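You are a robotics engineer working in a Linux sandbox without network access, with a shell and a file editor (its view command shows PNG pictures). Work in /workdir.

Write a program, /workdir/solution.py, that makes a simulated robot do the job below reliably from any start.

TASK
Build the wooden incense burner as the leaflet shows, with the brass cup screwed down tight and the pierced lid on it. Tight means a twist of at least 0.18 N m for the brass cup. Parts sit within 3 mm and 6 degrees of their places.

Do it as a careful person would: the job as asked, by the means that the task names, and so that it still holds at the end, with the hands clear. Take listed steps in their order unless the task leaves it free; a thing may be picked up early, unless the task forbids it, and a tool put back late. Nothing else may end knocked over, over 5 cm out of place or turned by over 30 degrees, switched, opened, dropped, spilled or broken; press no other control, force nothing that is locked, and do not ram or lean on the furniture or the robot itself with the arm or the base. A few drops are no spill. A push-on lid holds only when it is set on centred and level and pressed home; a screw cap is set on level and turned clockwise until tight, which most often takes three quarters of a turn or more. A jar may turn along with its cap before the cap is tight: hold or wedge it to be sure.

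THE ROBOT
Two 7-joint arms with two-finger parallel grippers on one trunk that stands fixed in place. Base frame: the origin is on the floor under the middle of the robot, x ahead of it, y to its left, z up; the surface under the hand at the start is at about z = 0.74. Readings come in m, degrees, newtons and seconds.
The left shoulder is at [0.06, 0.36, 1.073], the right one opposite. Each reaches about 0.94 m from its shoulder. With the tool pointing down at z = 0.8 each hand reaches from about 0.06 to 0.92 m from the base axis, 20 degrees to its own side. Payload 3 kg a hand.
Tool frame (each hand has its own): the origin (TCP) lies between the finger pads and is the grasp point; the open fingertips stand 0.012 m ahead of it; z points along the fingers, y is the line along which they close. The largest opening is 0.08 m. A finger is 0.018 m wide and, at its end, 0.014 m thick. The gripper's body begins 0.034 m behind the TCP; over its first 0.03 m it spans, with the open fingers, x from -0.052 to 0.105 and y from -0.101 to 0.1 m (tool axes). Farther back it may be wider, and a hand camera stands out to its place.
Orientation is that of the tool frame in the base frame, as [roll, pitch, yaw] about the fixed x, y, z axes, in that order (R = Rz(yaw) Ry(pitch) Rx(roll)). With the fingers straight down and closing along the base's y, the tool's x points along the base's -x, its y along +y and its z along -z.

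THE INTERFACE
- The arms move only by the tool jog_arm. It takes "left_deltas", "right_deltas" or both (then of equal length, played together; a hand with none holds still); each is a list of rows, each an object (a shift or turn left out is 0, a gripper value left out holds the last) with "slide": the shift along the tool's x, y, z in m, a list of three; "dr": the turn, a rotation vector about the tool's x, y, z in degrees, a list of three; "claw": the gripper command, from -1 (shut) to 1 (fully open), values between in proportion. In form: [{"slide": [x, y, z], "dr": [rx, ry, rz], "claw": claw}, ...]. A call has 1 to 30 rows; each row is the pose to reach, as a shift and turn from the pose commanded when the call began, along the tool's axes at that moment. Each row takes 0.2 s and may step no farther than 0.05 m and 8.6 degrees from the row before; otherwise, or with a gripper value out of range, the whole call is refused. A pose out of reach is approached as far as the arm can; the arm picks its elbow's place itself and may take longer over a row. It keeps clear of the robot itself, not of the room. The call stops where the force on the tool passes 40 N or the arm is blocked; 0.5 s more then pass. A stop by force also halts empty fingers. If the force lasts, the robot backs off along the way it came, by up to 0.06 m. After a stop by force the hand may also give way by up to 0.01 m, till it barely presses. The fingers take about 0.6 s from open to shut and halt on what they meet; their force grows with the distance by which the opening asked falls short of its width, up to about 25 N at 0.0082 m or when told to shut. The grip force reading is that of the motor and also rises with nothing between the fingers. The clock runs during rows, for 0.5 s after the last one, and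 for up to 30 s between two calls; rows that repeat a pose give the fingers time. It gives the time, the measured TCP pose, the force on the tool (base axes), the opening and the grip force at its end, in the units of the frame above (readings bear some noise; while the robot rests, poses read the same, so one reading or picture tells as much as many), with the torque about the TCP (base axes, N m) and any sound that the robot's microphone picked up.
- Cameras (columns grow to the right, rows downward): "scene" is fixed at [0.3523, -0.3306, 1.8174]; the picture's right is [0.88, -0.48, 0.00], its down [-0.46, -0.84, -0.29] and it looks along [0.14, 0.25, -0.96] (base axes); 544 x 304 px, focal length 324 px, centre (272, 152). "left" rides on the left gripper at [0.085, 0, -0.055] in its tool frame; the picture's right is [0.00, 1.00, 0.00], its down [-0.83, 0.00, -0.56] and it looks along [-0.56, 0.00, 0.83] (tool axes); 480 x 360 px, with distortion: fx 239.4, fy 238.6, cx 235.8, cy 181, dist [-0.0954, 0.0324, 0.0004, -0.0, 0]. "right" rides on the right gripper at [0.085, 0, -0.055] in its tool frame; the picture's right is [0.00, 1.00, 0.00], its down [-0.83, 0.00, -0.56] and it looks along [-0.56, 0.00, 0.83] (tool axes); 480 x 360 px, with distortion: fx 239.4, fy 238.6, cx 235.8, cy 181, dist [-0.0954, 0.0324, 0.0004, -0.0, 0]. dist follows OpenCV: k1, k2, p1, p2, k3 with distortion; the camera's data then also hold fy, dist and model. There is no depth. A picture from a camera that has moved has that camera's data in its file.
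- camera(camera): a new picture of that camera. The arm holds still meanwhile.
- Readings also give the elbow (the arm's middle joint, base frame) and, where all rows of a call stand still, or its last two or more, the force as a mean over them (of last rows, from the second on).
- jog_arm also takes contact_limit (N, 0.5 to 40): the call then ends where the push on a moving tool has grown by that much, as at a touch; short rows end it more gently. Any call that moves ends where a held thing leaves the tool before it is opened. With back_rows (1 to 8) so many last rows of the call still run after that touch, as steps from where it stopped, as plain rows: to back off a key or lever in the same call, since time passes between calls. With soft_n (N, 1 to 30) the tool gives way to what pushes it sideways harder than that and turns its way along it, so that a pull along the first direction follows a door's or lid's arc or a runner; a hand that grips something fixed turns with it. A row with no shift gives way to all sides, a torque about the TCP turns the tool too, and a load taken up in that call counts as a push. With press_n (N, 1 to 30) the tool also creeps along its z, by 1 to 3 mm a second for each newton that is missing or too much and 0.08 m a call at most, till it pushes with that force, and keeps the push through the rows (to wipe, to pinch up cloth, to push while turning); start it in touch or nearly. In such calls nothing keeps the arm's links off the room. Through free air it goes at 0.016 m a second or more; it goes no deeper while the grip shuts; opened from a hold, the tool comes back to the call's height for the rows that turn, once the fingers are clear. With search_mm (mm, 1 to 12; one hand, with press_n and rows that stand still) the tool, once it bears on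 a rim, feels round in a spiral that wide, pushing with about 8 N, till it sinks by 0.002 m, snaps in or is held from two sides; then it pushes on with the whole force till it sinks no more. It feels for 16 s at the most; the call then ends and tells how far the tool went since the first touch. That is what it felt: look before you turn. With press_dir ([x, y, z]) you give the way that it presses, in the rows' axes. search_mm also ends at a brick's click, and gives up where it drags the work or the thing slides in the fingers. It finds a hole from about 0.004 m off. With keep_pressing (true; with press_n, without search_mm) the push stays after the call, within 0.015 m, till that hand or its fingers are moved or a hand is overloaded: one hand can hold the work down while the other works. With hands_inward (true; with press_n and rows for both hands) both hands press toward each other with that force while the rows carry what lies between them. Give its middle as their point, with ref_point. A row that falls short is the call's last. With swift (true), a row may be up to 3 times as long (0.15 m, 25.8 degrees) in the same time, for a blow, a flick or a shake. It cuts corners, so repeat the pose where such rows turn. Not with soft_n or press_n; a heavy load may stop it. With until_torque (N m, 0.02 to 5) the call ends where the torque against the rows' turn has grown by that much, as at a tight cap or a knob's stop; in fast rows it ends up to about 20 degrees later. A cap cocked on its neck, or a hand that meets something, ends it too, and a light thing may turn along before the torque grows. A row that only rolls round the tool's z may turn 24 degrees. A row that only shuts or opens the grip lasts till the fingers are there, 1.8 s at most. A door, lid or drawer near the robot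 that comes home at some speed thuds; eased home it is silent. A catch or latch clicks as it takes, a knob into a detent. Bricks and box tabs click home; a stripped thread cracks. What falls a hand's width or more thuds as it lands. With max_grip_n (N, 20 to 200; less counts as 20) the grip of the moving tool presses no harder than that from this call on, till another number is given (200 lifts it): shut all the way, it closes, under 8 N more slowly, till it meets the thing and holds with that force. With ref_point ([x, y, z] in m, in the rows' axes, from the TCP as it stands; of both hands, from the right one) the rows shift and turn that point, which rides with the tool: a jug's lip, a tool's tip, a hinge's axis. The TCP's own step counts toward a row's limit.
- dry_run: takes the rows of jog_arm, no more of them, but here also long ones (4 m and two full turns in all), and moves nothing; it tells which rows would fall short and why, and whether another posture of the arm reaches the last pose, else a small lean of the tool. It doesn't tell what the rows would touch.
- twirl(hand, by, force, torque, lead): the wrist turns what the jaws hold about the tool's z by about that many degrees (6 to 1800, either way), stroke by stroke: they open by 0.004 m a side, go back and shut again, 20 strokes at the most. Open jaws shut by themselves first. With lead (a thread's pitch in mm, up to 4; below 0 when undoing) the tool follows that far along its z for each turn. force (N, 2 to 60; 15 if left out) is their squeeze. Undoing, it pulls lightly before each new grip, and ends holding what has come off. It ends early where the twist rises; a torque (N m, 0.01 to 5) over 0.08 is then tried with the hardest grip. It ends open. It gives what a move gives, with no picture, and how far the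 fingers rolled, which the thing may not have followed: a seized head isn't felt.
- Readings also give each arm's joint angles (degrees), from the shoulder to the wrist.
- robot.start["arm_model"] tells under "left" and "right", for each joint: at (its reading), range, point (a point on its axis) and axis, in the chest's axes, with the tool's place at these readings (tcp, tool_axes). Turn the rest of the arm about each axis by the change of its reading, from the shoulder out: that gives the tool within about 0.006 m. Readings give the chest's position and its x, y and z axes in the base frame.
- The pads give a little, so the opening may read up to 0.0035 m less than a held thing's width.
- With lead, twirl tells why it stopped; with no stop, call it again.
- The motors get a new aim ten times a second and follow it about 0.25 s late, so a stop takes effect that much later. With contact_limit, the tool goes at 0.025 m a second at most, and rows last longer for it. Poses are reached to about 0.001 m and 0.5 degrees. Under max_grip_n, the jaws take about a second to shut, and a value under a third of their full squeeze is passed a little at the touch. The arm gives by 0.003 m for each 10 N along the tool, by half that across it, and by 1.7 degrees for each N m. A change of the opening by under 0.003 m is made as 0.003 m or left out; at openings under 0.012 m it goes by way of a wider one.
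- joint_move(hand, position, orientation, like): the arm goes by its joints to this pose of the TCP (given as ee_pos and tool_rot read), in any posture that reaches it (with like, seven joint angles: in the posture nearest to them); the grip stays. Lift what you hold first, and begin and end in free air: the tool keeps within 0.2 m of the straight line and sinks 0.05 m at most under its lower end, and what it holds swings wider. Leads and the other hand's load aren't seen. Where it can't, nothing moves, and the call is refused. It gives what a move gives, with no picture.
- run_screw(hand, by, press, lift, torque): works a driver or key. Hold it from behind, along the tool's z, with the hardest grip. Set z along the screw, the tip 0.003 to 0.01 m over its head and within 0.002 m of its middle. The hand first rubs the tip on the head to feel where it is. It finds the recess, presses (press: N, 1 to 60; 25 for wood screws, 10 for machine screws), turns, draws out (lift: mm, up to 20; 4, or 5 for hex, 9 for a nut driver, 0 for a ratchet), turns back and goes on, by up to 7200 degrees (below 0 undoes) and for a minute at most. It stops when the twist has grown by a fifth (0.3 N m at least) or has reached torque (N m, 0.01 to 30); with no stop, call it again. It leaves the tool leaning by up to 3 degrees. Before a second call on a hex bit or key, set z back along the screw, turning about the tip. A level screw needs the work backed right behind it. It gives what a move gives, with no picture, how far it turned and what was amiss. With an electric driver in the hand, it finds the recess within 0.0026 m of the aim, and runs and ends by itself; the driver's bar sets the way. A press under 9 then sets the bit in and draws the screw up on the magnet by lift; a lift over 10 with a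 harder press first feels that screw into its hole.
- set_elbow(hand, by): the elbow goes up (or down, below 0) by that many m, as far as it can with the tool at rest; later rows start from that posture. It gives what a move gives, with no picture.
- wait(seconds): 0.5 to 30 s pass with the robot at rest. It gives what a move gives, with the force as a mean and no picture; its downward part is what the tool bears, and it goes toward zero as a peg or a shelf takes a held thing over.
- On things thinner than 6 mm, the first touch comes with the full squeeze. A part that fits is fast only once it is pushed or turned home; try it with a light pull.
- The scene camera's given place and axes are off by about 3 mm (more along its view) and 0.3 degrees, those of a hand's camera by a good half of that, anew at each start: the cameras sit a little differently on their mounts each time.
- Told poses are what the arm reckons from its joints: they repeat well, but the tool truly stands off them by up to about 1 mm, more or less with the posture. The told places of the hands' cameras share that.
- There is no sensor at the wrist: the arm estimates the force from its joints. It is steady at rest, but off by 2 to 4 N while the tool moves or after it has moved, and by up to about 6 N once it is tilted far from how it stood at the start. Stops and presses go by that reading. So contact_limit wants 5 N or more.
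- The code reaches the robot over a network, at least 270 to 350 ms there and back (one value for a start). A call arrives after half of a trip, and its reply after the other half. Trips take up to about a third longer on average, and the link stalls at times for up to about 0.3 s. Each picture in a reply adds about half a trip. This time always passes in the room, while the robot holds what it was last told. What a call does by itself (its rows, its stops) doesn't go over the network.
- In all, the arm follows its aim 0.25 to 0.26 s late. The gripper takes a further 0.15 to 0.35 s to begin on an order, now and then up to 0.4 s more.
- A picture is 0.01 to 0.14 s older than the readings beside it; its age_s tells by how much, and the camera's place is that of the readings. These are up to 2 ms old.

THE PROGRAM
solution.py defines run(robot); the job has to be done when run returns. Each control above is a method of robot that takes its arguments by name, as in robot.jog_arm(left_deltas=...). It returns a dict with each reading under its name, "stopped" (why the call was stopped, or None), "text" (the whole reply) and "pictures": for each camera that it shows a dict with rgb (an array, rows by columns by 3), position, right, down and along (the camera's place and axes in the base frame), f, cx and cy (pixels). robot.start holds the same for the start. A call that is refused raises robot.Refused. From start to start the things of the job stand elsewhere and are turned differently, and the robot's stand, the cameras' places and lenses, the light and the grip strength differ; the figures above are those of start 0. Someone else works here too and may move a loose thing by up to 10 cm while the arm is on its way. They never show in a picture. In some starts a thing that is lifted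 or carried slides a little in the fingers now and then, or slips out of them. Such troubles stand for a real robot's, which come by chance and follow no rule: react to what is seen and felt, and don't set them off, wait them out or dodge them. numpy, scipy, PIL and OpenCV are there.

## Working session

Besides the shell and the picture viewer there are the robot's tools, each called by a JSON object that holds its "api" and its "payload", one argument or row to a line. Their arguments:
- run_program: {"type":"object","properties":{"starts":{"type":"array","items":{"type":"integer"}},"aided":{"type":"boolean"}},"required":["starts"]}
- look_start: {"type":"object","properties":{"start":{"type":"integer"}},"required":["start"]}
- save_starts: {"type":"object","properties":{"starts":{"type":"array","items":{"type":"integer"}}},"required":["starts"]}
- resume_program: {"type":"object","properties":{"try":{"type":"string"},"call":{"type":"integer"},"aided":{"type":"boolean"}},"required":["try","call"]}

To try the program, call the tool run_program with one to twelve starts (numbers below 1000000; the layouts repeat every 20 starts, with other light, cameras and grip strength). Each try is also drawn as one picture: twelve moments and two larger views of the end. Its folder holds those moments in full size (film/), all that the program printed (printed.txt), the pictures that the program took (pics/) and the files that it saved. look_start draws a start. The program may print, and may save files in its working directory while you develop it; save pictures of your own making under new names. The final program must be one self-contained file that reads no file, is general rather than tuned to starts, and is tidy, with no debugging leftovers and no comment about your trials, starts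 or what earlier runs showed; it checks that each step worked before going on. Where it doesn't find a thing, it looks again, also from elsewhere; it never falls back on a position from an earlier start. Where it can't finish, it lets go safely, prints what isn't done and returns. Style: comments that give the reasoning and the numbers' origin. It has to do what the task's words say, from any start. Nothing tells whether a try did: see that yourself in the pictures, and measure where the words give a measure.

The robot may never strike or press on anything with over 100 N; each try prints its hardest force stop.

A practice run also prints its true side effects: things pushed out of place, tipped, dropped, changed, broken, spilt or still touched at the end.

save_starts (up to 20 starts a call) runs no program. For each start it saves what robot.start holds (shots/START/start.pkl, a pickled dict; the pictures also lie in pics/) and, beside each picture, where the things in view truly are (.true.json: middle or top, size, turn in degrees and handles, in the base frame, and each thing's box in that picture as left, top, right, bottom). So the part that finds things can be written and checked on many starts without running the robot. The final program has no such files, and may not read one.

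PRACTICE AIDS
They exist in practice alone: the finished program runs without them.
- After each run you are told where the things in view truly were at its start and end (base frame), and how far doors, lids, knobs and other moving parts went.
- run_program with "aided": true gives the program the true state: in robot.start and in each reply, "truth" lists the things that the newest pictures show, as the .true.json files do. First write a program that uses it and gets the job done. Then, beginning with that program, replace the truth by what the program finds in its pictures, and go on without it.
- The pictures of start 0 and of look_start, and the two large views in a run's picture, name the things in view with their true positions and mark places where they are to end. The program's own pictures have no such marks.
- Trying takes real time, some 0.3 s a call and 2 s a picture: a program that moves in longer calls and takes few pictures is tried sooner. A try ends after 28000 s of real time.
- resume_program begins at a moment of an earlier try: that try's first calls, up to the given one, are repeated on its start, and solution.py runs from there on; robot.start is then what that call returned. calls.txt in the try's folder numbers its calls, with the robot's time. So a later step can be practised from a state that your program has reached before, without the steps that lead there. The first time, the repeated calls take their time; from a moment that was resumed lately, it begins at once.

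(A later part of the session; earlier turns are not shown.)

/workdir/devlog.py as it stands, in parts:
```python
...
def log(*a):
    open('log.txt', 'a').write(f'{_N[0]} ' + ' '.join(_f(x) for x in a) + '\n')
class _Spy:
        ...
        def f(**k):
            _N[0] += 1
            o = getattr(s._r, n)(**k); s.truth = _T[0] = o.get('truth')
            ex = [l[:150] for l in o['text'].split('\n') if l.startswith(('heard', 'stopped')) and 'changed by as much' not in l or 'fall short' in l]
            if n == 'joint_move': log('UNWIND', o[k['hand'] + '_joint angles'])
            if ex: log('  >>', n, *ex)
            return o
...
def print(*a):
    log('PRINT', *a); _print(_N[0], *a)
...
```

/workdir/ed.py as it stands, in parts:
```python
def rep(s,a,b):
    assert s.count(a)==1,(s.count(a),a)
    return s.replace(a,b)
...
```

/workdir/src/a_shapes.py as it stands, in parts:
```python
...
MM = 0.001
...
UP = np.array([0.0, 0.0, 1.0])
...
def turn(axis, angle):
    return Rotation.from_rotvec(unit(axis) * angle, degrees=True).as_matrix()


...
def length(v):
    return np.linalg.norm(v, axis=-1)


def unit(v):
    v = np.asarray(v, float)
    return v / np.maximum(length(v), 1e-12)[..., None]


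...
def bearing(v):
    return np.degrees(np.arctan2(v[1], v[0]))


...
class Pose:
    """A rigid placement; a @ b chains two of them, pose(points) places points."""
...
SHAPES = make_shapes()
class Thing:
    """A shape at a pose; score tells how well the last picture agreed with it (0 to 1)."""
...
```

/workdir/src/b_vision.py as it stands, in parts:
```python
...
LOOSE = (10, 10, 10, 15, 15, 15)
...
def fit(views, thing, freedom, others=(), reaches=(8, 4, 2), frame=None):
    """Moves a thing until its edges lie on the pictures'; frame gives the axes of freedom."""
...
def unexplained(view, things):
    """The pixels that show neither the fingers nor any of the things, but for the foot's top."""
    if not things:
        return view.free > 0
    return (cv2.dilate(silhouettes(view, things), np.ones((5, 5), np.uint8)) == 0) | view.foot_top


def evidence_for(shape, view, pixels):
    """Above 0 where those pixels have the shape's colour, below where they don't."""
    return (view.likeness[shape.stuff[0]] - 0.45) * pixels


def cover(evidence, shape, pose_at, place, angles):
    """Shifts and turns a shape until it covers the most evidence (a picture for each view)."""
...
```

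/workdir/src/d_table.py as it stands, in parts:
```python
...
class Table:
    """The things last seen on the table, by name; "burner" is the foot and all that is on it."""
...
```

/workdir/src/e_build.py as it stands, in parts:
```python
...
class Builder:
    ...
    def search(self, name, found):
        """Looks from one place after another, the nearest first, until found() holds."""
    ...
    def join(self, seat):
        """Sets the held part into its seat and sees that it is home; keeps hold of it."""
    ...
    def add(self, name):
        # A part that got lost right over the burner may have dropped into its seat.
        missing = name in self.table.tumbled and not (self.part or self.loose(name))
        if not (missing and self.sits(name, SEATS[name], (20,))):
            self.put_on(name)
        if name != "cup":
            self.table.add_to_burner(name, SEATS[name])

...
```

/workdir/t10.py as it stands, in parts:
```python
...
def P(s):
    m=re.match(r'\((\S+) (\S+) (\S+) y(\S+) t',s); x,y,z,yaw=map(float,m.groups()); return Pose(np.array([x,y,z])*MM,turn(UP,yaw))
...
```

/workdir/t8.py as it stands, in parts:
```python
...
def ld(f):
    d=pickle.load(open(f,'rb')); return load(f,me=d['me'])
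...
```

View /workdir/v/a.png

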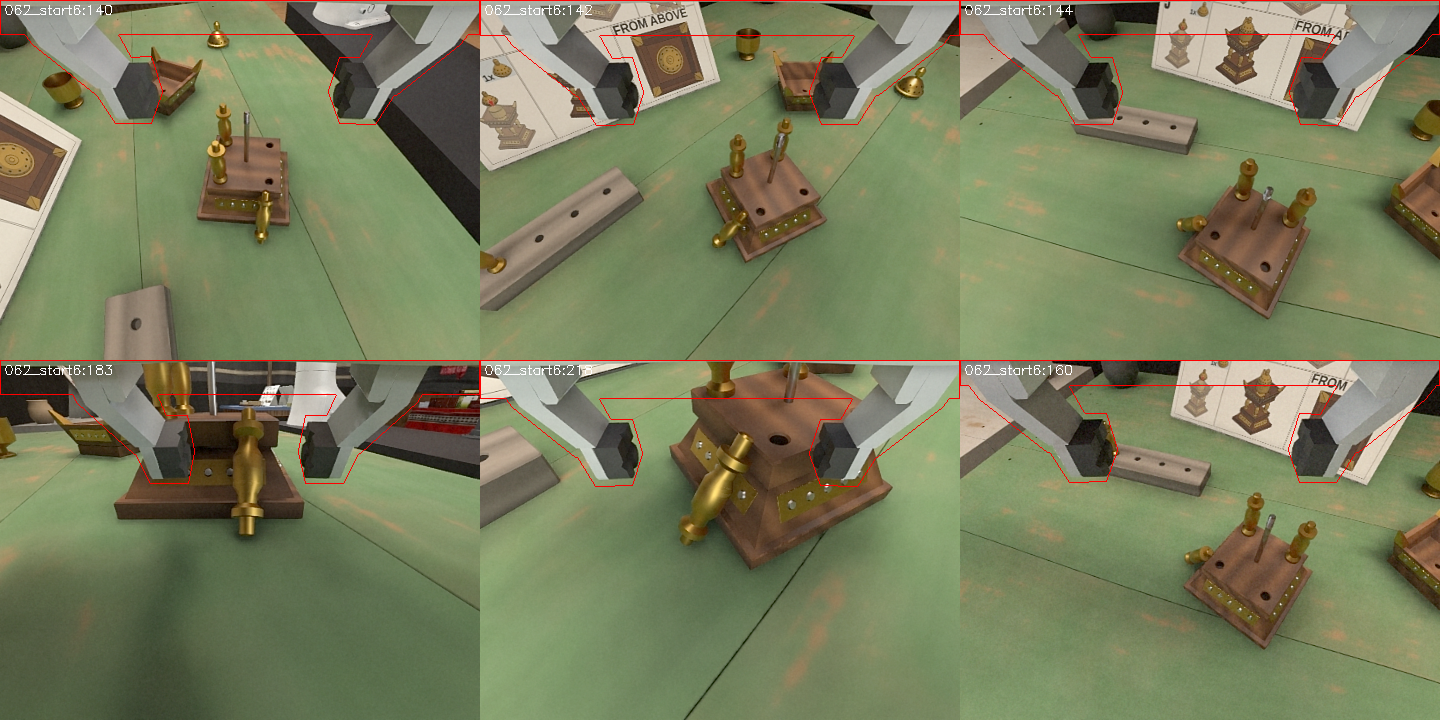

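View /workdir/runs/062_start10/film/11_1897s.png

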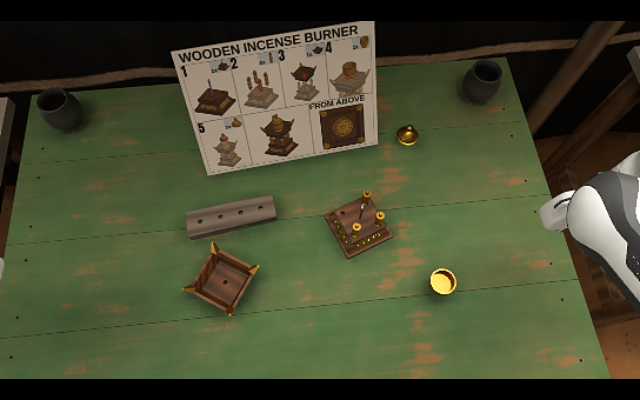

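```bash
cd /workdir && sed -n 150,462p src/b_vision.py
```

```text
    def edges_near(self, uv, normals, reach):
        """The four clearest edges along each normal: offsets in pixels and weights (0 to 1)."""
        offsets = np.arange(-reach - 1, reach + 1.25, 0.5)
        tangents = normals[:, ::-1] * [-1, 1]
        line = uv[:, None] + normals[:, None] * offsets[:, None]
        strips = [sample(self.tones, line + k * tangents[:, None]) for k in (-1.3, 0, 1.3)]
        tones = sum(strips) / 3
        slope = length(tones[:, 2:] - tones[:, :-2])
        skew = length(strips[2] - strips[0])[:, 2:-2] / 2.6      # edges that run another way
        before, peak, after = slope[:, :-2], slope[:, 1:-1], slope[:, 2:]
        height = np.where((peak > before) & (peak >= after), peak - 1.5 * skew, 0)
        curvature = np.maximum(2 * peak - before - after, 1e-6)
        place = offsets[2:-2] + 0.25 * (after - before) / curvature      # the top of a parabola
        best = np.argsort(-height, axis=1)[:, :4]
        height = np.take_along_axis(height, best, 1)
        place = np.where(height > 0, np.take_along_axis(place, best, 1), 0)
        return place, ramp(height, 0.1, 0.55)    # grain and wood figure stay below 0.15


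# ---------------------------------------------------------------- fitting models to pictures

def settle(residuals, weights, jacobian, prior, drift, reach):
    """Least squares in which each model point picks its own edge, ever more strictly.

    prior is the expected size of each unknown, drift how far they have gone already.
    """
    step = np.zeros(jacobian.shape[1])
    stiffness = 1 / np.asarray(prior, float) ** 2
    for width in np.geomspace(reach / 2, max(reach / 6, 0.6), 8):
        miss = residuals - (jacobian @ step)[:, None]
        belief = weights * np.exp(-0.5 * (miss / width) ** 2)
        belief /= belief.sum(1, keepdims=True) + 0.25
        trust = 0.3 / width ** 2                 # neighbouring points err together
        normal = trust * (jacobian.T * belief.sum(1)) @ jacobian + np.diag(stiffness)
        pull = trust * jacobian.T @ (belief * miss).sum(1) - stiffness * (drift + step)
        step += np.linalg.solve(normal, pull)
    return step


# How freely a fit may move a thing: mm along and degrees about x, y, z.
ON_TABLE = (30, 30, 0.3, 0.01, 0.01, 30)
MEASURED = (10, 10, 2, 0.15, 0.15, 10)           # height and tilt soak up the camera's errors
LOOSE = (10, 10, 10, 15, 15, 15)
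SEATED = (5, 5, 1, 0.7, 0.7, 2)
# In the tool's axes; a held part can only slide and swing along the pads.
HELD_FAST = (1, 0.7, 0.7, 0.1, 0.1, 0.1)
HELD_SLID = (3, 1, 12, 0.1, 0.1, 0.1)
HELD_SWUNG = (8, 1, 12, 2, 12, 2)
# How far each round of a fit looks for edges, in pixels; close up, 20 are about 10 mm.
WIDE = (20, 10, 5, 2)
# A thing shows well over half of its edges; chance lends a misplaced model about a third.
FOUND = 0.45


def edge_equations(view, thing, others, reach, frame):
    """For each point of the outline: the edges near it, and how each motion would shift it."""
    points, normals = view.outline(thing, others, 2.0 if reach < 4 else 3.5)
    if len(points) < 12:
        return None
    uv = view.project(points)
    motions = [axis * MM for axis in frame.R.T]
    motions += [np.radians(np.cross(axis, points - frame.p)) for axis in frame.R.T]
    jacobian = np.stack([((view.project(points + 0.1 * m) - uv) * normals).sum(1) * 10
                         for m in motions], axis=1)
    return *view.edges_near(uv, normals, reach), jacobian


def fit(views, thing, freedom, others=(), reaches=(8, 4, 2), frame=None):
    """Moves a thing until its edges lie on the pictures'; frame gives the axes of freedom."""
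    frame = frame or Pose(thing.middle)
    thing = Thing(thing.shape, thing.pose)
    drift = np.zeros(6)
    for reach in reaches:
        equations = [edge_equations(view, thing, others, reach, frame) for view in views]
        if not any(equations):
            return thing
        residuals, weights, jacobian = map(np.concatenate, zip(*filter(None, equations)))
        step = settle(residuals, weights, jacobian, freedom, drift, reach)
        drift += step
        shift = frame.R @ step[:3] * MM
        motion = Pose(frame.p + shift, rotmat(frame.R @ step[3:]))
        thing.pose = motion @ thing.pose.shifted(-frame.p)
        frame = frame.shifted(shift)
    thing.score = edge_score(residuals - (jacobian @ step)[:, None], weights)
    return thing


def edge_score(offsets, weights):
    """The share of a model's points that have a clear edge within about a pixel."""
    return (ramp(weights, 0.05, 0.45) * ramp(abs(offsets), 1.5, 0.7)).max(1).mean()


def shows_through(view, thing, screen):
    """The score of those edges of a thing which the screen would hide, if it were there."""
    points, normals = view.outline(thing, spacing=2.0)
    behind = view.hidden(points, [screen])
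    if behind.sum() < 8:
        return 0.0
    return edge_score(*view.edges_near(view.project(points[behind]), normals[behind], 2))


def mount_error(view):
    """How far the camera sits off its told place (tool axes), from where it shows the pads.

    The open pads are black, so the right offset has dark just inside four of their edges.
    """
    x, thick, front, back = PAD
    points, outward = [], []
    for side in (-1, 1):
        inner, outer = side * (view.opening / MM / 2 + np.array([0, thick]))
        for a, b, out in (((x, outer, front), (x, outer, back), (0, side, 0)),
                          ((x, outer, back), (-x, outer, back), (0, side, 0)),
                          ((x, inner, front), (x, outer, front), UP),
                          ((-x, inner, back), (-x, outer, back), -UP)):
            points += list(np.linspace(a, b, 12)[2:-2])
            outward += [out] * 8
    grid = np.mgrid[-8:9, -8:9, -8:9].reshape(3, -1).T
    brightness = view.tones[..., 0].copy()
    best = np.zeros(3)
    for step in (1.0, 0.2):
        shifts = best + step * grid
        dark, light = (sample(brightness, view.project(view.tool(
            (points + gap * np.array(outward) - shifts[:, None]) * MM))) for gap in (-0.5, 0.5))
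        best = shifts[np.tanh((light - dark) / 3).sum(1).argmax()]
    return best * MM


def fringe(mask):
    gap = cv2.distanceTransform((mask == 0).astype(np.uint8), cv2.DIST_L2, 3)
    return (gap > 1.5) & (gap < 6)


def silhouettes(view, things):
    """A picture of the first thing's materials, with OTHER for the rest and for the fingers."""
    quads, _, stuff, owner = view.front_faces(things)
    corners = (view.project(quads + view.pose.p) * 16).round().astype(np.int32)
    canvas = np.zeros(view.free.shape, np.uint8)
    for k in np.argsort(-length(quads).max(1)):
        cv2.fillConvexPoly(canvas, corners[k], OTHER if owner[k] else int(stuff[k]), shift=4)
    canvas[view.free == 0] = OTHER
    return canvas


def colour_agreement(view, thing, others):
    """Near 1 if the thing's pixels show its materials and the pixels round it don't."""
    canvas = silhouettes(view, [thing, *others])
    own = (canvas > 0) & (canvas < OTHER)
    if own.sum() < 40:
        return 0.0
    inside = sum(view.likeness[kind][canvas == kind].sum() for kind in view.likeness) / own.sum()
    outside = (view.likeness[thing.shape.stuff[0]] * (canvas == 0))[fringe(own)].mean()
    return float(ramp(inside, 0.3, 0.8) * ramp(outside, 0.8, 0.1))


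def measure(view, thing, freedom, others=(), reaches=(8, 4, 2)):
    """A fit whose score also counts the colours and how much of the thing is in the picture."""
    thing = fit([view], thing, freedom, others, reaches)
    if thing.score:
        thing.score *= colour_agreement(view, thing, others) * ramp(view.share_of(thing), 0.1, 0.4)
    return thing


def measure_held(view, shape, grip, others):
    """A part between the fingers, which was last seen at grip (its pose in the tool's frame)."""
    def fitted(freedom, reaches, drop=0):
        start = Thing(shape, (view.tool @ grip).raised(-drop * MM))
        return fit([view], start, freedom, others, reaches, view.tool)

    # A picture tells a small, shiny part's lean only to 3 degrees, whereas it stood exactly
    # upright when it was gripped: it takes a much better fit to believe that it has swung.
    doubt = 0.12 if shape.stuff[0] == BRASS else -0.02
    guesses = [(fitted(HELD_FAST, (4, 2)), 0)]
    guesses += [(fitted(HELD_SLID, (12, 5, 2), drop), 0.03) for drop in range(-12, 25, 6)]
    guesses += [(fitted(HELD_SWUNG, (14, 8, 4, 2), drop), doubt) for drop in (0, 8, 16)]
    log('hyp', *[round(float(max(g[0].score for g in guesses[i:j])), 2) for i, j in ((0, 1), (1, 8), (8, 11))])  #DEV
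    return max(guesses, key=lambda guess: guess[0].score - guess[1])[0]


# ---------------------------------------------------------------- searching a whole picture

# The part of the table that either hand reaches, as a grid of 5 mm cells.
CELL = 5 * MM
GRID = np.stack(np.meshgrid(np.arange(0.15, 0.95, CELL), np.arange(-0.7, 0.7, CELL), [TABLE_Z],
                            indexing="ij"), axis=-1)[:, :, 0]


def from_above(view, image, height=0.0):
    uv = view.project(GRID + UP * height)
    return sample(image, uv) * view.shows(uv)


def blobs(view, image, height, width):
    """Places on the table where a patch of about that width stands out in image."""
    plan = from_above(view, image, height)
    sigma = width / CELL / 3
    contrast = cv2.GaussianBlur(plan, (0, 0), sigma) - cv2.GaussianBlur(plan, (0, 0), 2.5 * sigma)
    ground = cv2.GaussianBlur(from_above(view, view.ground, height), (0, 0), 2.5 * sigma)
    peaks = (ground > 0.1) & (contrast > 0.12) & (contrast == cv2.dilate(contrast, np.ones((9, 9))))
    return GRID[peaks][np.argsort(-contrast[peaks])][:, :2]


def convex_mask(view, shape, pose):
    hull = cv2.convexHull(view.project(pose(shape.body)).astype(np.float32))
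    return cv2.fillConvexPoly(np.zeros_like(view.free), (hull * 16).astype(np.int32), 1, shift=4)


def unexplained(view, things):
    """The pixels that show neither the fingers nor any of the things, but for the foot's top."""
    if not things:
        return view.free > 0
    return (cv2.dilate(silhouettes(view, things), np.ones((5, 5), np.uint8)) == 0) | view.foot_top


def evidence_for(shape, view, pixels):
    """Above 0 where those pixels have the shape's colour, below where they don't."""
    return (view.likeness[shape.stuff[0]] - 0.45) * pixels


def cover(evidence, shape, pose_at, place, angles):
    """Shifts and turns a shape until it covers the most evidence (a picture for each view)."""
    def pose(q):
        return pose_at(q[:len(place)] * MM, *q[len(place):])

    def worth(q):
        masks = {view: convex_mask(view, shape, pose(q)) for view in evidence}
        return sum(cv2.mean(evidence[view], mask)[0] * cv2.countNonZero(mask)
                   for view, mask in masks.items())

    best = np.r_[place / MM, angles]
    most = worth(best)
    for size in (12, 6, 3, 1.5):
        for step in np.tile(np.eye(len(best)) * size, (len(place) + (size > 6), 1)):
            for guess in (best + step, best - step):
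                value = worth(guess)
                if value > most:
                    most, best = value, guess
    return most, pose(best)


def likely_places(view, shape, width, pixels):
    """Where patches of the shape's colour show, each with the height of a floor under it."""
    image = view.likeness[shape.stuff[0]] * pixels
    image[view.foot_top & (image < 0.5)] = 0     # bare wood passes for brass by 0.4
    height = min(shape.dots[:, 2].mean(), width / 2)
    for xy in blobs(view, image, height, width)[:5]:
        yield xy, 0
        # The same patch may be nearer on its line of sight, over the foot.
        eye = view.pose
        nearer = xy + (eye.p[:2] - xy) * FOOT_TOP / (eye.height - height)
        uv = view.project(np.r_[nearer, TABLE_Z + FOOT_TOP] + ring_of(12, 20 * MM, 0))
        if sample(view.foot_top.astype(np.float32), uv).any():
            yield nearer, FOOT_TOP


def detect(view, shape, width, attitudes, others=(), freedom=ON_TABLE):
    """Every place where the shape may rest in one of the attitudes (yaw, tilt)."""
    pixels = unexplained(view, others)
    evidence = {view: evidence_for(shape, view, pixels)}
    found = []
    for xy, floor in likely_places(view, shape, width, pixels):
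        covers = [cover(evidence, shape, partial(shape.resting, tilt=tilt, floor=floor), xy, [yaw])
                  for yaw, tilt in attitudes]
        for worth, pose in sorted(covers, key=lambda entry: -entry[0])[:3]:
            # The ground round it tells a real part from those printed on the leaflet.
            mask = convex_mask(view, shape, pose)
            around = fringe(mask) & pixels
            on_ground = view.ground[around].sum() / max(around.sum(), 1)
            if worth > 0 and on_ground > 0.25:
                rough = Thing(shape, pose)
                found += [measure(view, start, MEASURED, others, (4, 2))
                          for start in (rough, fit([view], rough, freedom, others, (12, 6)))]
                # On a pillar 10 pixels wide, gleams outshine the edges: its colour has to do.
                if width < 0.04 and length(pose.p - view.pose.p) < 0.48:
                    agreement = (colour_agreement(view, rough, others) * ramp(on_ground, 0.3, 0.55)
                                 * ramp(pixels[mask > 0].mean(), 0.3, 0.6))
                    least = 0.75 if floor else 0.5       # what wood can feign there, or elsewhere
                    found.append(Thing(shape, pose, FOUND + 0.14 * (agreement - least)))
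    # Tilted at will and half out of the picture, a model fits the room's furniture too.
    found = [thing for thing in found if thing.pose.tilt < 3 or view.share_of(thing) > 0.75]
    return sorted(found, key=lambda thing: -thing.score)


def distinct(view, things):
    """Of things that claim the same pixels, only the one that fits best."""
    kept, taken = [], np.zeros_like(view.free)
    for thing in sorted(things, key=lambda thing: -thing.score):
        mask = convex_mask(view, thing.shape, thing.pose)
        if (mask & taken).sum() <= 0.3 * mask.sum():
            kept.append(thing)
            taken |= mask
    return kept


def triangulate(views, sightings, lookalikes, others):
    """A part's pose in space from several pictures, to about 2 mm and 2 degrees.

    A sighting is a camera's place and the part as fitted from there; if it lies higher than
    was supposed, it is nearer on the same line of sight.
    """
    def pose_at(seen, middle, yaw, tilt):
        R = turn(UP, yaw) @ turn(np.cross(UP, seen.pose.axis), tilt) @ seen.pose.R
        return Pose(middle, R) @ Pose(-shape.middle)

    shape = sightings[0][1].shape
    evidence = {view: evidence_for(shape, view, unexplained(view, lookalikes)) for view in views}
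    covers = [cover(evidence, shape, partial(pose_at, seen),
                    seen.middle + unit(eye - seen.middle) * nearer * MM, [0, 0])
              for eye, seen in sightings for nearer in (0, 20, 40, 60)]
    _, pose = max(covers, key=lambda entry: entry[0])
    return fit(views, Thing(shape, pose), LOOSE, others, (10, 5, 2)).pose
```

```bash
cd /workdir && cat t10.py; cat t8.py | head -40; cat dev.py | head -40; cat devlog.py; cat xr.py xb.sh; cat t39.py
```

```text
from t8 import *
import re
def P(s):
    m=re.match(r'\((\S+) (\S+) (\S+) y(\S+) t',s); x,y,z,yaw=map(float,m.groups()); return Pose(np.array([x,y,z])*MM,turn(UP,yaw))
def closes():
  for d in sorted(glob.glob('runs/01[78]_start*')):
    rack=None
    for l in open(d+'/log.txt'):
        m=re.search(r'table rack.* rack(\([^)]*\))',l)
        if m: rack=P(m.group(1))
        m=re.match(r'(\d+) close pillar (\([^)]*\))',l)
        if m: yield glob.glob(f'{d}/{int(m.group(1)):03d}?.pkl')[0],rack,P(m.group(2))
if __name__=='__main__':
  R=[];ims=[]
  for f,rack,pil in closes():
    v=ld(f)
    r=measure(v,grounded(SHAPES['rack'],rack),MEASURED,[],(8,4,2))
    seat=min((r.pose@s for s in RACK_SEATS),key=lambda p:length(p.p-pil.p))
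    old=min((rack@s for s in RACK_SEATS),key=lambda p:length(p.p-pil.p))
    blk=Thing(SHAPES['bare rack'],r.pose)
    a=fit(v,Thing(SHAPES['pillar'],seat),(5,5,.01,.01,.01,.01),[blk],(8,4,2,2))
    b=fit(v,Thing(SHAPES['pillar'],Pose(seat.p).at_height(.016)),(5,5,.01,.01,.01,.01),[blk],(8,4,2,2))
    c=fit(v,Thing(SHAPES['pillar'],seat),(5,5,5,.01,.01,.01),[blk],(8,4,2,2))
    T=lambda p:(p@v.tool.R)/MM
    R.append([r.score,r.pose.height/MM,*T(a.pose.p-seat.p)[:2],*T(b.pose.p-seat.p)[:2],*T(c.pose.p-seat.p),*T(b.pose.p-old.p)[:2],*T(pil.p-b.pose.p)[:2],a.score])
    if len(R)%8==1: ims.append(draw(v,[a],5,200,f[9:]))
  R=np.array(R);print('score rz | tied xy | table xy | free xyz | table-hover xy | logged-table | s');print(R.mean(0));print(R.std(0));print(R.min(0));print(R.max(0))
  tile(ims[:6],3,'v/a.png')
from dev import *
def ld(f):
    d=pickle.load(open(f,'rb')); return load(f,me=d['me'])
def burner(n):
    sh=SHAPES['foot']
    for s in PILLAR_SEATS: sh=sh+SHAPES['pillar'].placed(s)
    for m in ['crown','cup','lid'][:n]: sh=sh+SHAPES[m].placed(SEATS[m])
    return sh
if __name__=='__main__':
  ims=[]
  for f in('131r','133r'):
    v=ld(f'runs/014_start21/{f}.pkl'); print(v.me*1000)
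    B=Thing(burner(1),Pose([.652,.0585,.74],turn(UP,19.3))); h=measure_held(v,SHAPES['cup'],Pose([0,0,.044],DOWN),[B]); B=measure(v,B,MEASURED,[h],WIDE)
    ims.append(draw(v,[h,B],2))
  tile(ims,2,'v/a.png')
import glob,pickle,json,os,time,sys
exec(''.join(open(f).read() for f in sorted(glob.glob('/workdir/src/*.py'))))
from geo import tile
log=lambda *a:None
def toolpose(l,h): return Pose(l[h+'_ee_pos'],Rotation.from_euler('xyz',l[h+'_tool_rot'],degrees=True).as_matrix())
def load(f,cal=True,me=None):
    d=pickle.load(open(f,'rb')); h=d.get('cam') or ('right' if '003_' in f or 'side' in f else 'left')
    a=(d['pic'],toolpose(d['last'],h),d['last'][h+'_grip_width'])
    if me is None: me=mount_error(View(*a)) if cal else np.zeros(3)
    v=View(*a,me); v.me=me; v.h=h; v.truth=d['truth']; return v
def loadstart(s,h,cal=True):
    d=pickle.load(open(f'shots/{s}/start.pkl','rb'))
    if h=='scene': v=View(d['pictures'][h])
    else:
        a=(d['pictures'][h],toolpose(d,h),d[h+'_grip_width'])
        me=mount_error(View(*a)) if cal else np.zeros(3)
        v=View(*a,me); v.me=me
    v.truth=json.load(open(f'shots/{s}/pics/000_{h}.true.json'))['things']; return v
def truthings(truth):
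    o=[]
    for t in truth:
        n=t['name'].split()[-1]
        if n in SHAPES and t['tilt']<5:
            th=Thing(SHAPES['bare rack' if n=='rack' else n],Pose(np.array(t['centre'])-UP*t['size'][2]/2,turn(UP,t['yaw']))); th.name=n
            if abs(th.pose.height)<0.0012: th.pose=th.pose.at_height(0)
            o.append(th)
    return o
def draw(v,things,s=2,crop=None,txt=''):
    im=(255*(v.rgb[:,:,::-1]/255)**0.7).astype(np.uint8); im=cv2.resize(im,None,fx=s,fy=s,interpolation=cv2.INTER_CUBIC)
    for i,t in enumerate(things):
        p,n=v.outline(t,[o for o in things if o is not t],2.0)
        for u in v.project(p): cv2.circle(im,tuple(int(x) for x in ((u+.5)*s-.5).round()),0 if s<3 else 1,[(255,255,0),(255,0,255),(0,255,255)][i%3],-1)
    cs,_=cv2.findContours(cv2.resize(1-v.free,None,fx=s,fy=s),0,1); cv2.drawContours(im,cs,-1,(0,0,255),1)
    if crop:
        c=(v.project(things[0].middle)*s).astype(int); c=np.clip(c,crop,np.array(im.shape[1::-1])-crop); im=im[c[1]-crop:c[1]+crop,c[0]-crop:c[0]+crop]
    im=np.ascontiguousarray(im[::-1,::-1] if v.tool is not None else im); cv2.putText(im,txt,(4,14),0,0.45,(255,255,255))
    return im
np.set_printoptions(precision=2,suppress=True,linewidth=160)


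# DEV ONLY
import pickle as _pk
_N = [0, 0]; _T = [None]
def _f(x):
    if isinstance(x, Thing): return _f(x.pose) + f's{x.score:.2f}'
    if isinstance(x, Pose): return '(%.1f %.1f %.1f y%.1f t%.1f)' % (*(x.p / MM), x.yaw, min(x.tilt, 180 - x.tilt) if x.tilt > 150 else x.tilt)
    return str(x)
def log(*a):
    open('log.txt', 'a').write(f'{_N[0]} ' + ' '.join(_f(x) for x in a) + '\n')
class _Spy:
    def __init__(s, r): s._r = r; s.start = r.start; s.Refused = r.Refused; s.truth = None
    def __getattr__(s, n):
        def f(**k):
            _N[0] += 1
            o = getattr(s._r, n)(**k); s.truth = _T[0] = o.get('truth')
            ex = [l[:150] for l in o['text'].split('\n') if l.startswith(('heard', 'stopped')) and 'changed by as much' not in l or 'fall short' in l]
            if n == 'joint_move': log('UNWIND', o[k['hand'] + '_joint angles'])
            if ex: log('  >>', n, *ex)
            return o
        return f
_view_of = Hand.view_of
def _vo(s, pic):
    v = _view_of(s, pic)
    _pk.dump({'pic': pic, 'cam': s.name, 'truth': s.robot.truth, 'me': np.median(s.mount_errors, axis=0), 'last': {k: x for k, x in s.reply.items() if k != 'pictures'}}, open(f'{_N[0]:03d}{s.name[0]}.pkl', 'wb'))
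    return v
Hand.view_of = _vo
_update = Table.update
def _up(s, view, wanted=None, held=()):
    old = dict(s.things); _update(s, view, wanted, held)
    log('table', wanted, *[f'{n}{_f(t)}' if t is not old.get(n) else n for n, t in s.things.items()], 'racked', [round(float(p.score), 2) for p in s.racked])
    odd = [(t['name'].split()[-1], t['centre'], t['yaw'], t['tilt']) for t in _T[0] or [] if t['name'].split()[-1] in s.tumbled and t['name'].split()[-1] in s.sought and t['centre'][2] not in (.791, .821)]
    if odd: log('truth', *odd)
Table.update = _up
_run = run
_print = print
def print(*a):
    log('PRINT', *a); _print(_N[0], *a)
def run(robot):
    _run(_Spy(robot))

def resumed(robot, later, xy, yaw, tumbled):
    robot.jog_arm(left_deltas=[{'claw': 1}], right_deltas=[{'claw': 1}])
    robot.start = dict(robot.wait(seconds=0.5)); robot.start['pictures'] = {h: robot.camera(camera=h)['pictures'][h] for h in ('left', 'right')}
    robot.start['arm_model'] = {'left': {'point': [[.06, .36, 0]]}, 'right': {'point': [[.06, -.36, 0]]}}
    b = Builder(_Spy(robot)); sh = sum(map(SHAPES['pillar'].placed, PILLAR_SEATS), SHAPES['foot'])
    if 'crown' not in later: sh = sh + SHAPES['crown'].placed(SEATS['crown'])
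    if 'screwing' not in later: sh = sh + SHAPES['cup'].placed(SCREWED_DOWN)
    b.table.shapes['burner'] = sh; b.table.things['burner'] = b.table.last_seen['burner'] = Thing(sh, Pose([*xy, TABLE_Z], turn(UP, yaw)), 0.8)
    b.holes, b.later, b.table.tumbled = [], later, set(tumbled); b.table.sought = {'burner', 'rack', *later}
    for h in b.hands: b.table.update(h.view_of(robot.start['pictures'][h.name]))
    b.survey = lambda: None
    return b
def only(name, *idx):
    global lying_grasps
    full, orig, picks = LYING_HOLDS[name], lying_grasps, [0]
    pick = Builder.pick
    def p(s, n):
        r = pick(s, n); picks[0] += 1; return r
    def g(n, pose):
        LYING_HOLDS[name] = full if picks[0] else [full[i] for i in idx]
        return orig(n, pose)[0 if picks[0] else 1:]
    lying_grasps = g; Builder.pick = p
def auto(robot):
    p = robot.start['left_ee_pos'], robot.start['right_ee_pos']; t = robot.start['time_s']
    A, B = ['crown', 'cup', 'screwing', 'lid'], ['cup', 'screwing', 'lid']
    cases = {361.4: (A, (.531, .078), 76.3, ['crown']), 236.5: (A, (.406, .0935), -1.9, ['crown']), 277.5: (B, (.629, .0715), 21.3, ['cup']), 285.6: (B, (.4605, .0715), 7.6, ['cup'])}
    b = resumed(robot, *cases[min(cases, key=lambda k: abs(k - t))])
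    print(b.insist(b.advance), b.todo()); b.hand.park()
#!/bin/bash
cd /workdir; echo "$1" > /tmp/p.py; ./build.sh "xs.py xr.py /tmp/p.py" >/dev/null
from t10 import *
from multiprocessing import Pool
def one(d):
    F=lambda n:glob.glob(f'{d}/{int(n):03d}?.pkl')[0]
    T=Table(); T.tumbled={'pillar'}; held=None; out=[]; n=[0,0,0,0]
    for l in open(d+'/log.txt'):
        m=re.match(r'(\d+) held (\w+) (\([^)]*\))',l)
        if m: held=m.group(1)
        m=re.match(r'(\d+) close pillar (\([^)]*\))',l)
        if m: T.racked=[p for p in T.racked if length(p.pose.p-P(m.group(2)).p)>.015]
        m=re.match(r'(\d+) table (\w+)',l)
        if m and m.group(1)!=held:
            v=ld(F(m.group(1))); T.things.pop('pillar',None); T.strays=[]
            true=[np.array(t['centre']) for t in v.truth if t['name']=='brass pillar' and abs(t['centre'][2]-.791)>.002 and t['centre'][2]>.7]
            top=any(c[2]>.8 for c in true)
            if int(m.group(1))>20 and not top and int(m.group(1))%3: continue
            T.update(v,m.group(2))
            S=T.strays+[x for k,x in T.things.items() if k=='pillar']
            for c in true:
                if not(v.shows(v.project(c+ring_of(8,.03,0))).all() and length(c-v.pose.p)<.42): continue
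                e=min([length(s.middle-c) for s in S],default=1); k=2*(c[2]>.8); n[k]+=1; n[k+1]+=e<.02
                if e>.02: out.append(f'{m.group(1)}:miss{c.round(2)}{e:.2f}')
            for s in S:
                if int(m.group(1))>20 and min([length(s.middle-c) for c in true],default=1)>.04: out.append(f'{m.group(1)}:P{s.middle.round(2)}t{s.pose.tilt:.0f}s{s.score:.2f}')
    return f'{d[5:]} {np.array(n)} '+' '.join(out)
if __name__=='__main__':
    for r in Pool(2).imap(one,sys.argv[1:]): print(r)
```

```bash
cd /workdir && cat t24.py; grep -E '^(135|138|140|142|144|156|158|160|172|174|176) ' runs/062_start6/log.txt | cut -c1-260
```

```text
from t10 import *
def P2(s):
    x,y,z,yaw,t=map(float,re.match(r'\((\S+) (\S+) (\S+) y(\S+) t([^)]+)',s).groups()); return Pose(np.array([x,y,z])*MM,turn(UP,yaw)@turn([0,1,0],t))
seen=set(); R=[]
for d in sorted(glob.glob(sys.argv[1])):
    T=Table(); hist=[]; tr=[]
    for l in open(d+'/log.txt'):
        n=int(l.split()[0])
        if ' table ' in l:
            for k,p in re.findall(r'(\w+)(\([^)]*\))',l):
                if k!='pillar': T.things[k]=Thing(SHAPES.get(k,SHAPES['uncounted foot']),P(p))
            m=re.search(r'pillar(\([^)]*\))',l); hist.append((n,m and Thing(SHAPES['pillar'],P2(m[1])))); tr=[]
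        if ' truth ' in l: tr=eval('['+l.split('truth')[1].replace(') (','),(')+']')
        if 'pinned' in l and tr:
            mid=np.array(re.search(r'\[(.*)\]',l)[1].split(),float)*MM; t=min(tr,key=lambda t:length(t[1]-mid))
            if (d,*t[1]) in seen or length(t[1]-mid)>.05: continue
            seen.add((d,*t[1])); vs=[ld(glob.glob(f'{d}/{k:03d}?.pkl')[0]) for k,_ in hist[-3:]]
            T.racked=[Thing(SHAPES['pillar'],Pose(np.array(q['centre'])-UP*.035)) for q in vs[-1].truth if 'brass pillar' in q['name'] and q['centre'][2]==.791]
            p=triangulate(vs,[(v.pose.p,s) for v,(_,s) in zip(vs,hist[-3:]) if s],T.lookalikes('pillar'),T.others('pillar'))
            e=(p(SHAPES['pillar'].middle)-t[1])/MM; tt=min(t[3],180-t[3]); R.append([*e,min(p.tilt,180-p.tilt)-tt])
            if length(e)>3 or abs(min(p.tilt,180-p.tilt)-tt)>4: print(d[-3:],n,e.round(1),tt,round(p.tilt,1))
R=np.array(R); print(len(R),R.mean(0),R.std(0),abs(R).max(0))
135 table None rack crown(578.1 -110.2 740.1 y46.1 t0.1)s0.83 burner(488.5 127.7 740.7 y-20.9 t0.2)s0.83 lid cup pillar(521.2 150.0 748.6 y-246.0 t90.0)s0.52 racked [0.85]
135 truth ('pillar', [0.489, 0.195, 0.771], -61.0, 33)
138 count (488.8 128.0 740.1 y-20.7 t0.0)s0.85 [0.73 0.02 0.   0.78] [np.float64(0.1), np.float64(5.3), np.float64(6.0), np.float64(0.7)]
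140 table pillar rack crown burner(489.0 128.7 739.8 y-21.0 t0.1)s0.82 lid cup racked []
140 truth ('pillar', [0.489, 0.195, 0.771], -61.0, 33)
142 table pillar rack(644.2 333.1 737.0 y88.6 t0.2)s0.98 crown burner(488.7 127.8 740.1 y-21.0 t0.1)s0.81 lid cup racked [0.82]
142 truth ('pillar', [0.489, 0.195, 0.771], -61.0, 33)
144 table pillar rack crown burner(489.0 127.5 740.4 y-20.9 t0.1)s0.80 lid cup pillar(496.5 145.5 748.6 y90.0 t90.0)s0.51 racked []
144 truth ('pillar', [0.489, 0.195, 0.771], -61.0, 33)
144 pinned (496.0 213.0 741.8 y-98.7 t35.9) [489.6 193.5 770.2] (496.0 213.0 741.7 y-98.7 t35.9)s0.00
144 no choice left 0
156 table pillar rack(643.8 335.7 738.1 y88.5 t0.2)s0.94 crown burner(489.9 129.1 740.4 y-21.0 t0.2)s0.84 cup lid pillar(436.3 186.5 748.6 y21.0 t90.0)s0.51 racked [0.8]
156 truth ('pillar', [0.489, 0.195, 0.771], -61.0, 33)
158 table pillar rack crown burner(490.3 128.4 740.8 y-20.9 t0.2)s0.80 cup lid pillar(484.4 180.1 739.9 y5.5 t0.0)s0.62 racked [0.54]
158 truth ('pillar', [0.489, 0.195, 0.771], -61.0, 33)
160 table pillar rack crown burner(489.7 127.7 740.8 y-21.0 t0.2)s0.84 cup lid pillar(523.5 160.7 748.6 y-240.0 t90.0)s0.52 racked []
160 truth ('pillar', [0.489, 0.195, 0.771], -61.0, 33)
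160 pinned (497.3 212.7 742.0 y-114.5 t32.1) [490.1 195.5 771.6] (497.3 212.7 741.6 y-114.5 t32.1)s0.00
172 table pillar rack(643.8 336.3 737.7 y88.6 t0.2)s0.92 crown burner(490.1 129.3 740.7 y-21.0 t0.3)s0.83 cup lid pillar(435.2 192.9 748.6 y15.0 t90.0)s0.52 racked [0.71]
172 truth ('pillar', [0.489, 0.195, 0.771], -61.0, 33)
174 table pillar rack crown burner(490.6 128.4 740.7 y-20.9 t0.2)s0.81 cup lid pillar(484.9 179.7 739.8 y-24.1 t0.0)s0.54 racked [0.58]
174 truth ('pillar', [0.489, 0.195, 0.771], -61.0, 33)
176 table pillar rack(645.2 333.6 738.2 y88.4 t0.0)s0.93 crown burner(489.6 127.7 740.7 y-20.9 t0.3)s0.84 cup lid pillar(505.2 145.7 748.6 y-264.0 t90.0)s0.51 racked []
176 truth ('pillar', [0.489, 0.195, 0.771], -61.0, 33)
176 pinned (492.1 218.8 743.5 y-77.0 t55.3) [498.9 190.8 763.4] (492.1 218.8 742.5 y-77.0 t55.3)s0.00
```

```bash
cd /workdir && cat > t46.py <<'E'
from t10 import *
from multiprocessing import Pool
def P2(s):
    x,y,z,yaw,t=map(float,re.match(r'\((\S+) (\S+) (\S+) y(\S+) t([^)]+)',s).groups()); return Pose(np.array([x,y,z])*MM,turn(UP,yaw)@turn([0,1,0],t))
def cases(d,dup=False):
    T=Table(); hist=[]; tr=[]; seen=set()
    for l in open(d+'/log.txt'):
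        n=int(l.split()[0])
        if ' table ' in l:
            for k,p in re.findall(r'(\w+)(\([^)]*\))',l):
                if k!='pillar': T.things[k]=Thing(SHAPES.get(k,SHAPES['uncounted foot']),P(p))
            m=re.search(r'pillar(\([^)]*\))',l); hist.append((n,m and Thing(SHAPES['pillar'],P2(m[1])))); tr=[]
        if ' truth ' in l: tr=eval('['+l.split('truth')[1].replace(') (','),(')+']')
        if 'pinned' in l and tr:
            mid=np.array(re.search(r'\[(.*)\]',l)[1].split(),float)*MM; t=min(tr,key=lambda t:length(t[1]-mid))
            if ((d,*t[1]) in seen and not dup) or length(t[1]-mid)>.05: continue
            seen.add((d,*t[1])); vs=[ld(glob.glob(f'{d}/{k:03d}?.pkl')[0]) for k,_ in hist[-3:]]
            T.racked=[Thing(SHAPES['pillar'],Pose(np.array(q['centre'])-UP*.035)) for q in vs[-1].truth if 'brass pillar' in q['name'] and q['centre'][2]==.791]
            yield n,t,(vs,[(v.pose.p,s) for v,(_,s) in zip(vs,hist[-3:]) if s],T.lookalikes('pillar'),T.others('pillar'))
if __name__=='__main__':
  for n,t,(views,sightings,lookalikes,others) in cases('runs/062_start6',True):
    shape=SHAPES['pillar']
    def pose_at(seen, middle, yaw, tilt):
        R = turn(UP, yaw) @ turn(np.cross(UP, seen.pose.axis), tilt) @ seen.pose.R
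        return Pose(middle, R) @ Pose(-shape.middle)
    t0=time.time()
    evidence = {view: evidence_for(shape, view, unexplained(view, lookalikes)) for view in views}
    covers = [cover(evidence, shape, partial(pose_at, seen), seen.middle + unit(eye - seen.middle) * nearer * MM, [0, 0]) for eye, seen in sightings for nearer in (0, 20, 40, 60)]
    w,pose=max(covers,key=lambda e:e[0]); a=fit(views, Thing(shape, pose), LOOSE, others, (10, 5, 2)); t1=time.time()
    F=lambda a:f'{((a.middle-t[1])/MM).round()} t{a.pose.tilt:.0f} b{bearing(a.pose.axis):.0f} s{a.score:.2f}'
    fs=[fit(views,Thing(shape,p),LOOSE,others,(10,5,2)) for w,p in covers]; t2=time.time()
    gs=[fit(views,Thing(shape,pose_at(a,a.middle,y,tt)),LOOSE,others,(10,5,2)) for y,tt in ((0,0),(0,-20),(0,20),(-25,0),(25,0),(-25,-20),(25,-20))]; t3=time.time()
    print(n,F(a),'|',F(max(fs,key=lambda f:f.score)),'|',F(max(gs,key=lambda f:f.score)),round(t1-t0,1),round(t2-t1,1),round(t3-t2,1))
E
python t46.py
```

```text
35 [-0. -0.  1.] t0 b60 s0.85 | [-0. -0.  1.] t0 b60 s0.85 | [-0. -0.  1.] t0 b11 s0.85 0.9 0.3 0.2
94 [ 0. -1.  0.] t0 b8 s0.81 | [ 0. -1.  0.] t0 b14 s0.84 | [ 0. -1.  0.] t0 b-26 s0.84 0.9 0.3 0.2
144 [ 0. -2. -1.] t144 b71 s0.39 | [ 0. -2. -1.] t144 b71 s0.39 | [ 0. -0. -1.] t148 b68 s0.56 0.3 0.1 0.2
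160 [-6. -2. -7.] t124 b50 s0.42 | [ -3. -11.  -4.] t2 b-172 s0.44 | [-5. -3. -5.] t126 b55 s0.44 0.8 0.2 0.1
176 [-11.  -2.  -1.] t124 b41 s0.35 | [ -3. -10.  -3.] t2 b-111 s0.43 | [-7. -3.  3.] t137 b53 s0.41 0.8 0.2 0.1
195 [ 4. -7. -1.] t132 b92 s0.32 | [146. 203.  27.] t9 b-155 s0.75 | [ 1. -3. -0.] t143 b76 s0.38 0.6 0.1 0.1
211 [-11.  -4.  -1.] t118 b42 s0.37 | [ -3. -10.  -4.] t2 b-112 s0.45 | [-9. -3. -0.] t127 b47 s0.41 0.8 0.2 0.1
230 [-1. -8.  1.] t127 b79 s0.33 | [-1. -8.  1.] t127 b79 s0.33 | [-1. -6. -4.] t130 b70 s0.36 0.3 0.1 0.1
246 [1. 1. 0.] t147 b68 s0.64 | [1. 1. 0.] t147 b68 s0.64 | [1. 0. 1.] t147 b69 s0.65 0.8 0.2 0.1
265 [-0. -2. -3.] t139 b67 s0.42 | [148. 202.  29.] t3 b-98 s0.76 | [ 0. -0. -0.] t148 b68 s0.58 0.6 0.1 0.1
281 [-10.  -4.   1.] t125 b40 s0.34 | [ -5. -12.  -2.] t3 b-36 s0.46 | [-7. -4.  0.] t129 b53 s0.39 0.8 0.2 0.1
```

```bash
cd /workdir && cp -r src src_ctx9a && PYTHONPATH=. python - <<'E'
from ed import *
print(open('ed.py').read())
rep('src/b_vision.py','''    _, pose = max(covers, key=lambda entry: entry[0])
    return fit(views, Thing(shape, pose), LOOSE, others, (10, 5, 2)).pose
''','''    best = fitted(max(covers, key=lambda entry: entry[0])[1])
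    # Against the foot's wood and brass its colour misleads, so a poor fit is tried at other angles.
    for _ in range(4):
        if best.score < 0.55:
            best = max((fitted(pose_at(best, best.middle, yaw, tilt))
                        for yaw in (-20, 0, 20) for tilt in (-20, 0, 20)),
                       key=lambda thing: thing.score)
    return best.pose
''')
rep('src/b_vision.py','''        return Pose(middle, R) @ Pose(-shape.middle)

''','''        return Pose(middle, R) @ Pose(-shape.middle)

    def fitted(pose):
        return fit(views, Thing(shape, pose), LOOSE, others, (10, 5, 2))

''')
E
cat > t47.py <<'E'
from t46 import *
import t46
ns={}; exec(''.join(open(f).read() for f in sorted(glob.glob('/workdir/src_ctx9a/[ab]*.py'))),ns)
def one(d):
    o=[]
    for n,t,a in cases(d,'start6' in d):
        r=[]
        for tri in (ns['triangulate'],triangulate):
            p=tri(*a); e=(p(SHAPES['pillar'].middle)-t[1])/MM; tt=min(t[3],180-t[3]); r+=[round(length(e),1),round(min(p.tilt,180-p.tilt)-tt),round(bearing(p.axis))]
        o.append((d[5:],n,tt,*map(float,r)))
    return o
if __name__=='__main__':
    R=sum(Pool(2).map(one,sys.argv[1:]),[]); print(len(R))
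    for r in R:
        if abs(r[3]-r[6])>1 or abs(r[4]-r[7])>2 or r[6]>4: print(r)
    A=np.array([r[3:] for r in R]); print(abs(A).mean(0))
E
timeout 550 python t47.py runs/062_* runs/061_*
```

```text
def rep(s,a,b):
    assert s.count(a)==1,(s.count(a),a)
    return s.replace(a,b)
def between(s,a,b,new):
    i=s.index(a); j=s.index(b,i); return s[:i]+new+s[j:]

171
('062_start13', 84, 90, 4.5, -4.0, -28.0, 4.5, -4.0, -28.0)
('062_start4', 36, 90, 6.7, -20.0, 112.0, 6.7, -20.0, 112.0)
('062_start6', 160, 33, 9.1, 23.0, 50.0, 9.1, 23.0, 50.0)
('062_start6', 176, 33, 10.9, 23.0, 41.0, 10.9, 23.0, 41.0)
('062_start6', 195, 33, 7.9, 15.0, 92.0, 7.9, 15.0, 92.0)
('062_start6', 211, 33, 12.1, 29.0, 42.0, 12.1, 29.0, 42.0)
('062_start6', 230, 33, 7.9, 20.0, 79.0, 7.9, 20.0, 79.0)
('062_start6', 281, 33, 11.2, 22.0, 40.0, 11.2, 22.0, 40.0)
('061_start2', 36, 90, 5.9, -3.0, 10.0, 5.9, -3.0, 10.0)
('061_start3', 92, 90, 5.8, -7.0, 42.0, 5.8, -7.0, 42.0)
('061_start9', 112, 90, 4.3, -8.0, 80.0, 4.3, -8.0, 80.0)
('061_start9', 293, 90, 4.8, -7.0, 128.0, 4.8, -7.0, 128.0)
[ 2.    2.12 76.1   2.    2.12 76.1 ]Traceback (most recent call last):
  File "<stdin>", line 3, in <module>
  File "/workdir/ed.py", line 2, in rep
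    assert s.count(a)==1,(s.count(a),a)
           ^^^^^^^^^^^^^
AssertionError: (0, '    _, pose = max(covers, key=lambda entry: entry[0])\n    return fit(views, Thing(shape, pose), LOOSE, others, (10, 5, 2)).pose\n')
```

```bash
cd /workdir && cat >> ed.py <<'E'
def sub(f,a,b):
    s=rep(open('/workdir/src/'+f).read(),a,b); open('/workdir/src/'+f,'w').write(s)
E
PYTHONPATH=. python - <<'E'
from ed import *
sub('b_vision.py','''    _, pose = max(covers, key=lambda entry: entry[0])
    return fit(views, Thing(shape, pose), LOOSE, others, (10, 5, 2)).pose
''','''    best = fitted(max(covers, key=lambda entry: entry[0])[1])
    # Against the foot's wood and brass its colour misleads, so a poor fit is tried at other angles.
    for _ in range(4):
        if best.score < 0.55:
            best = max((fitted(pose_at(best, best.middle, yaw, tilt))
                        for yaw in (-20, 0, 20) for tilt in (-20, 0, 20)),
                       key=lambda thing: thing.score)
    return best.pose
''')
sub('b_vision.py','''        return Pose(middle, R) @ Pose(-shape.middle)

''','''        return Pose(middle, R) @ Pose(-shape.middle)

    def fitted(pose):
        return fit(views, Thing(shape, pose), LOOSE, others, (10, 5, 2))

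''')
E
timeout 570 python t47.py runs/062_* runs/061_*
```

```text
171
('062_start0', 83, 90, 3.4, -3.0, -28.0, 0.6, -2.0, -31.0)
('062_start10', 31, 90, 2.3, -6.0, 57.0, 3.1, -3.0, 59.0)
('062_start10', 248, 90, 1.4, -6.0, 72.0, 7.4, -6.0, 77.0)
('062_start13', 84, 90, 4.5, -4.0, -28.0, 4.7, -2.0, -29.0)
('062_start13', 214, 90, 1.8, -4.0, 149.0, 1.1, 0.0, 151.0)
('062_start15', 65, 90, 1.8, -3.0, 103.0, 1.3, 0.0, 104.0)
('062_start15', 290, 90, 3.9, -6.0, -34.0, 4.8, -7.0, -37.0)
('062_start15', 406, 90, 3.5, -12.0, 110.0, 1.1, -2.0, 113.0)
('062_start4', 36, 90, 6.7, -20.0, 112.0, 17.0, -3.0, 105.0)
('062_start6', 144, 33, 1.7, 3.0, 71.0, 0.8, -1.0, 68.0)
('062_start6', 160, 33, 9.1, 23.0, 50.0, 1.3, 0.0, 68.0)
('062_start6', 176, 33, 10.9, 23.0, 41.0, 1.5, 0.0, 68.0)
('062_start6', 195, 33, 7.9, 15.0, 92.0, 0.3, -1.0, 68.0)
('062_start6', 211, 33, 12.1, 29.0, 42.0, 1.5, 0.0, 68.0)
('062_start6', 230, 33, 7.9, 20.0, 79.0, 0.6, -1.0, 68.0)
('062_start6', 265, 33, 3.6, 8.0, 67.0, 0.4, -1.0, 67.0)
('062_start6', 281, 33, 11.2, 22.0, 40.0, 1.3, 0.0, 68.0)
('061_start16', 188, 90, 2.5, -4.0, 61.0, 1.9, 0.0, 60.0)
('061_start2', 36, 90, 5.9, -3.0, 10.0, 17.5, -25.0, 7.0)
('061_start2', 230, 90, 2.7, -4.0, 40.0, 20.2, -3.0, 38.0)
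('061_start3', 92, 90, 5.8, -7.0, 42.0, 3.7, -4.0, 41.0)
('061_start9', 112, 90, 4.3, -8.0, 80.0, 5.7, -2.0, 85.0)
('061_start9', 276, 90, 2.4, -2.0, 156.0, 1.2, 0.0, 155.0)
('061_start9', 293, 90, 4.8, -7.0, 128.0, 5.2, -2.0, 130.0)
('061_start9', 407, 90, 2.3, -1.0, 43.0, 2.8, -4.0, 43.0)
[ 2.    2.12 76.1   1.9   1.06 76.5 ]
```

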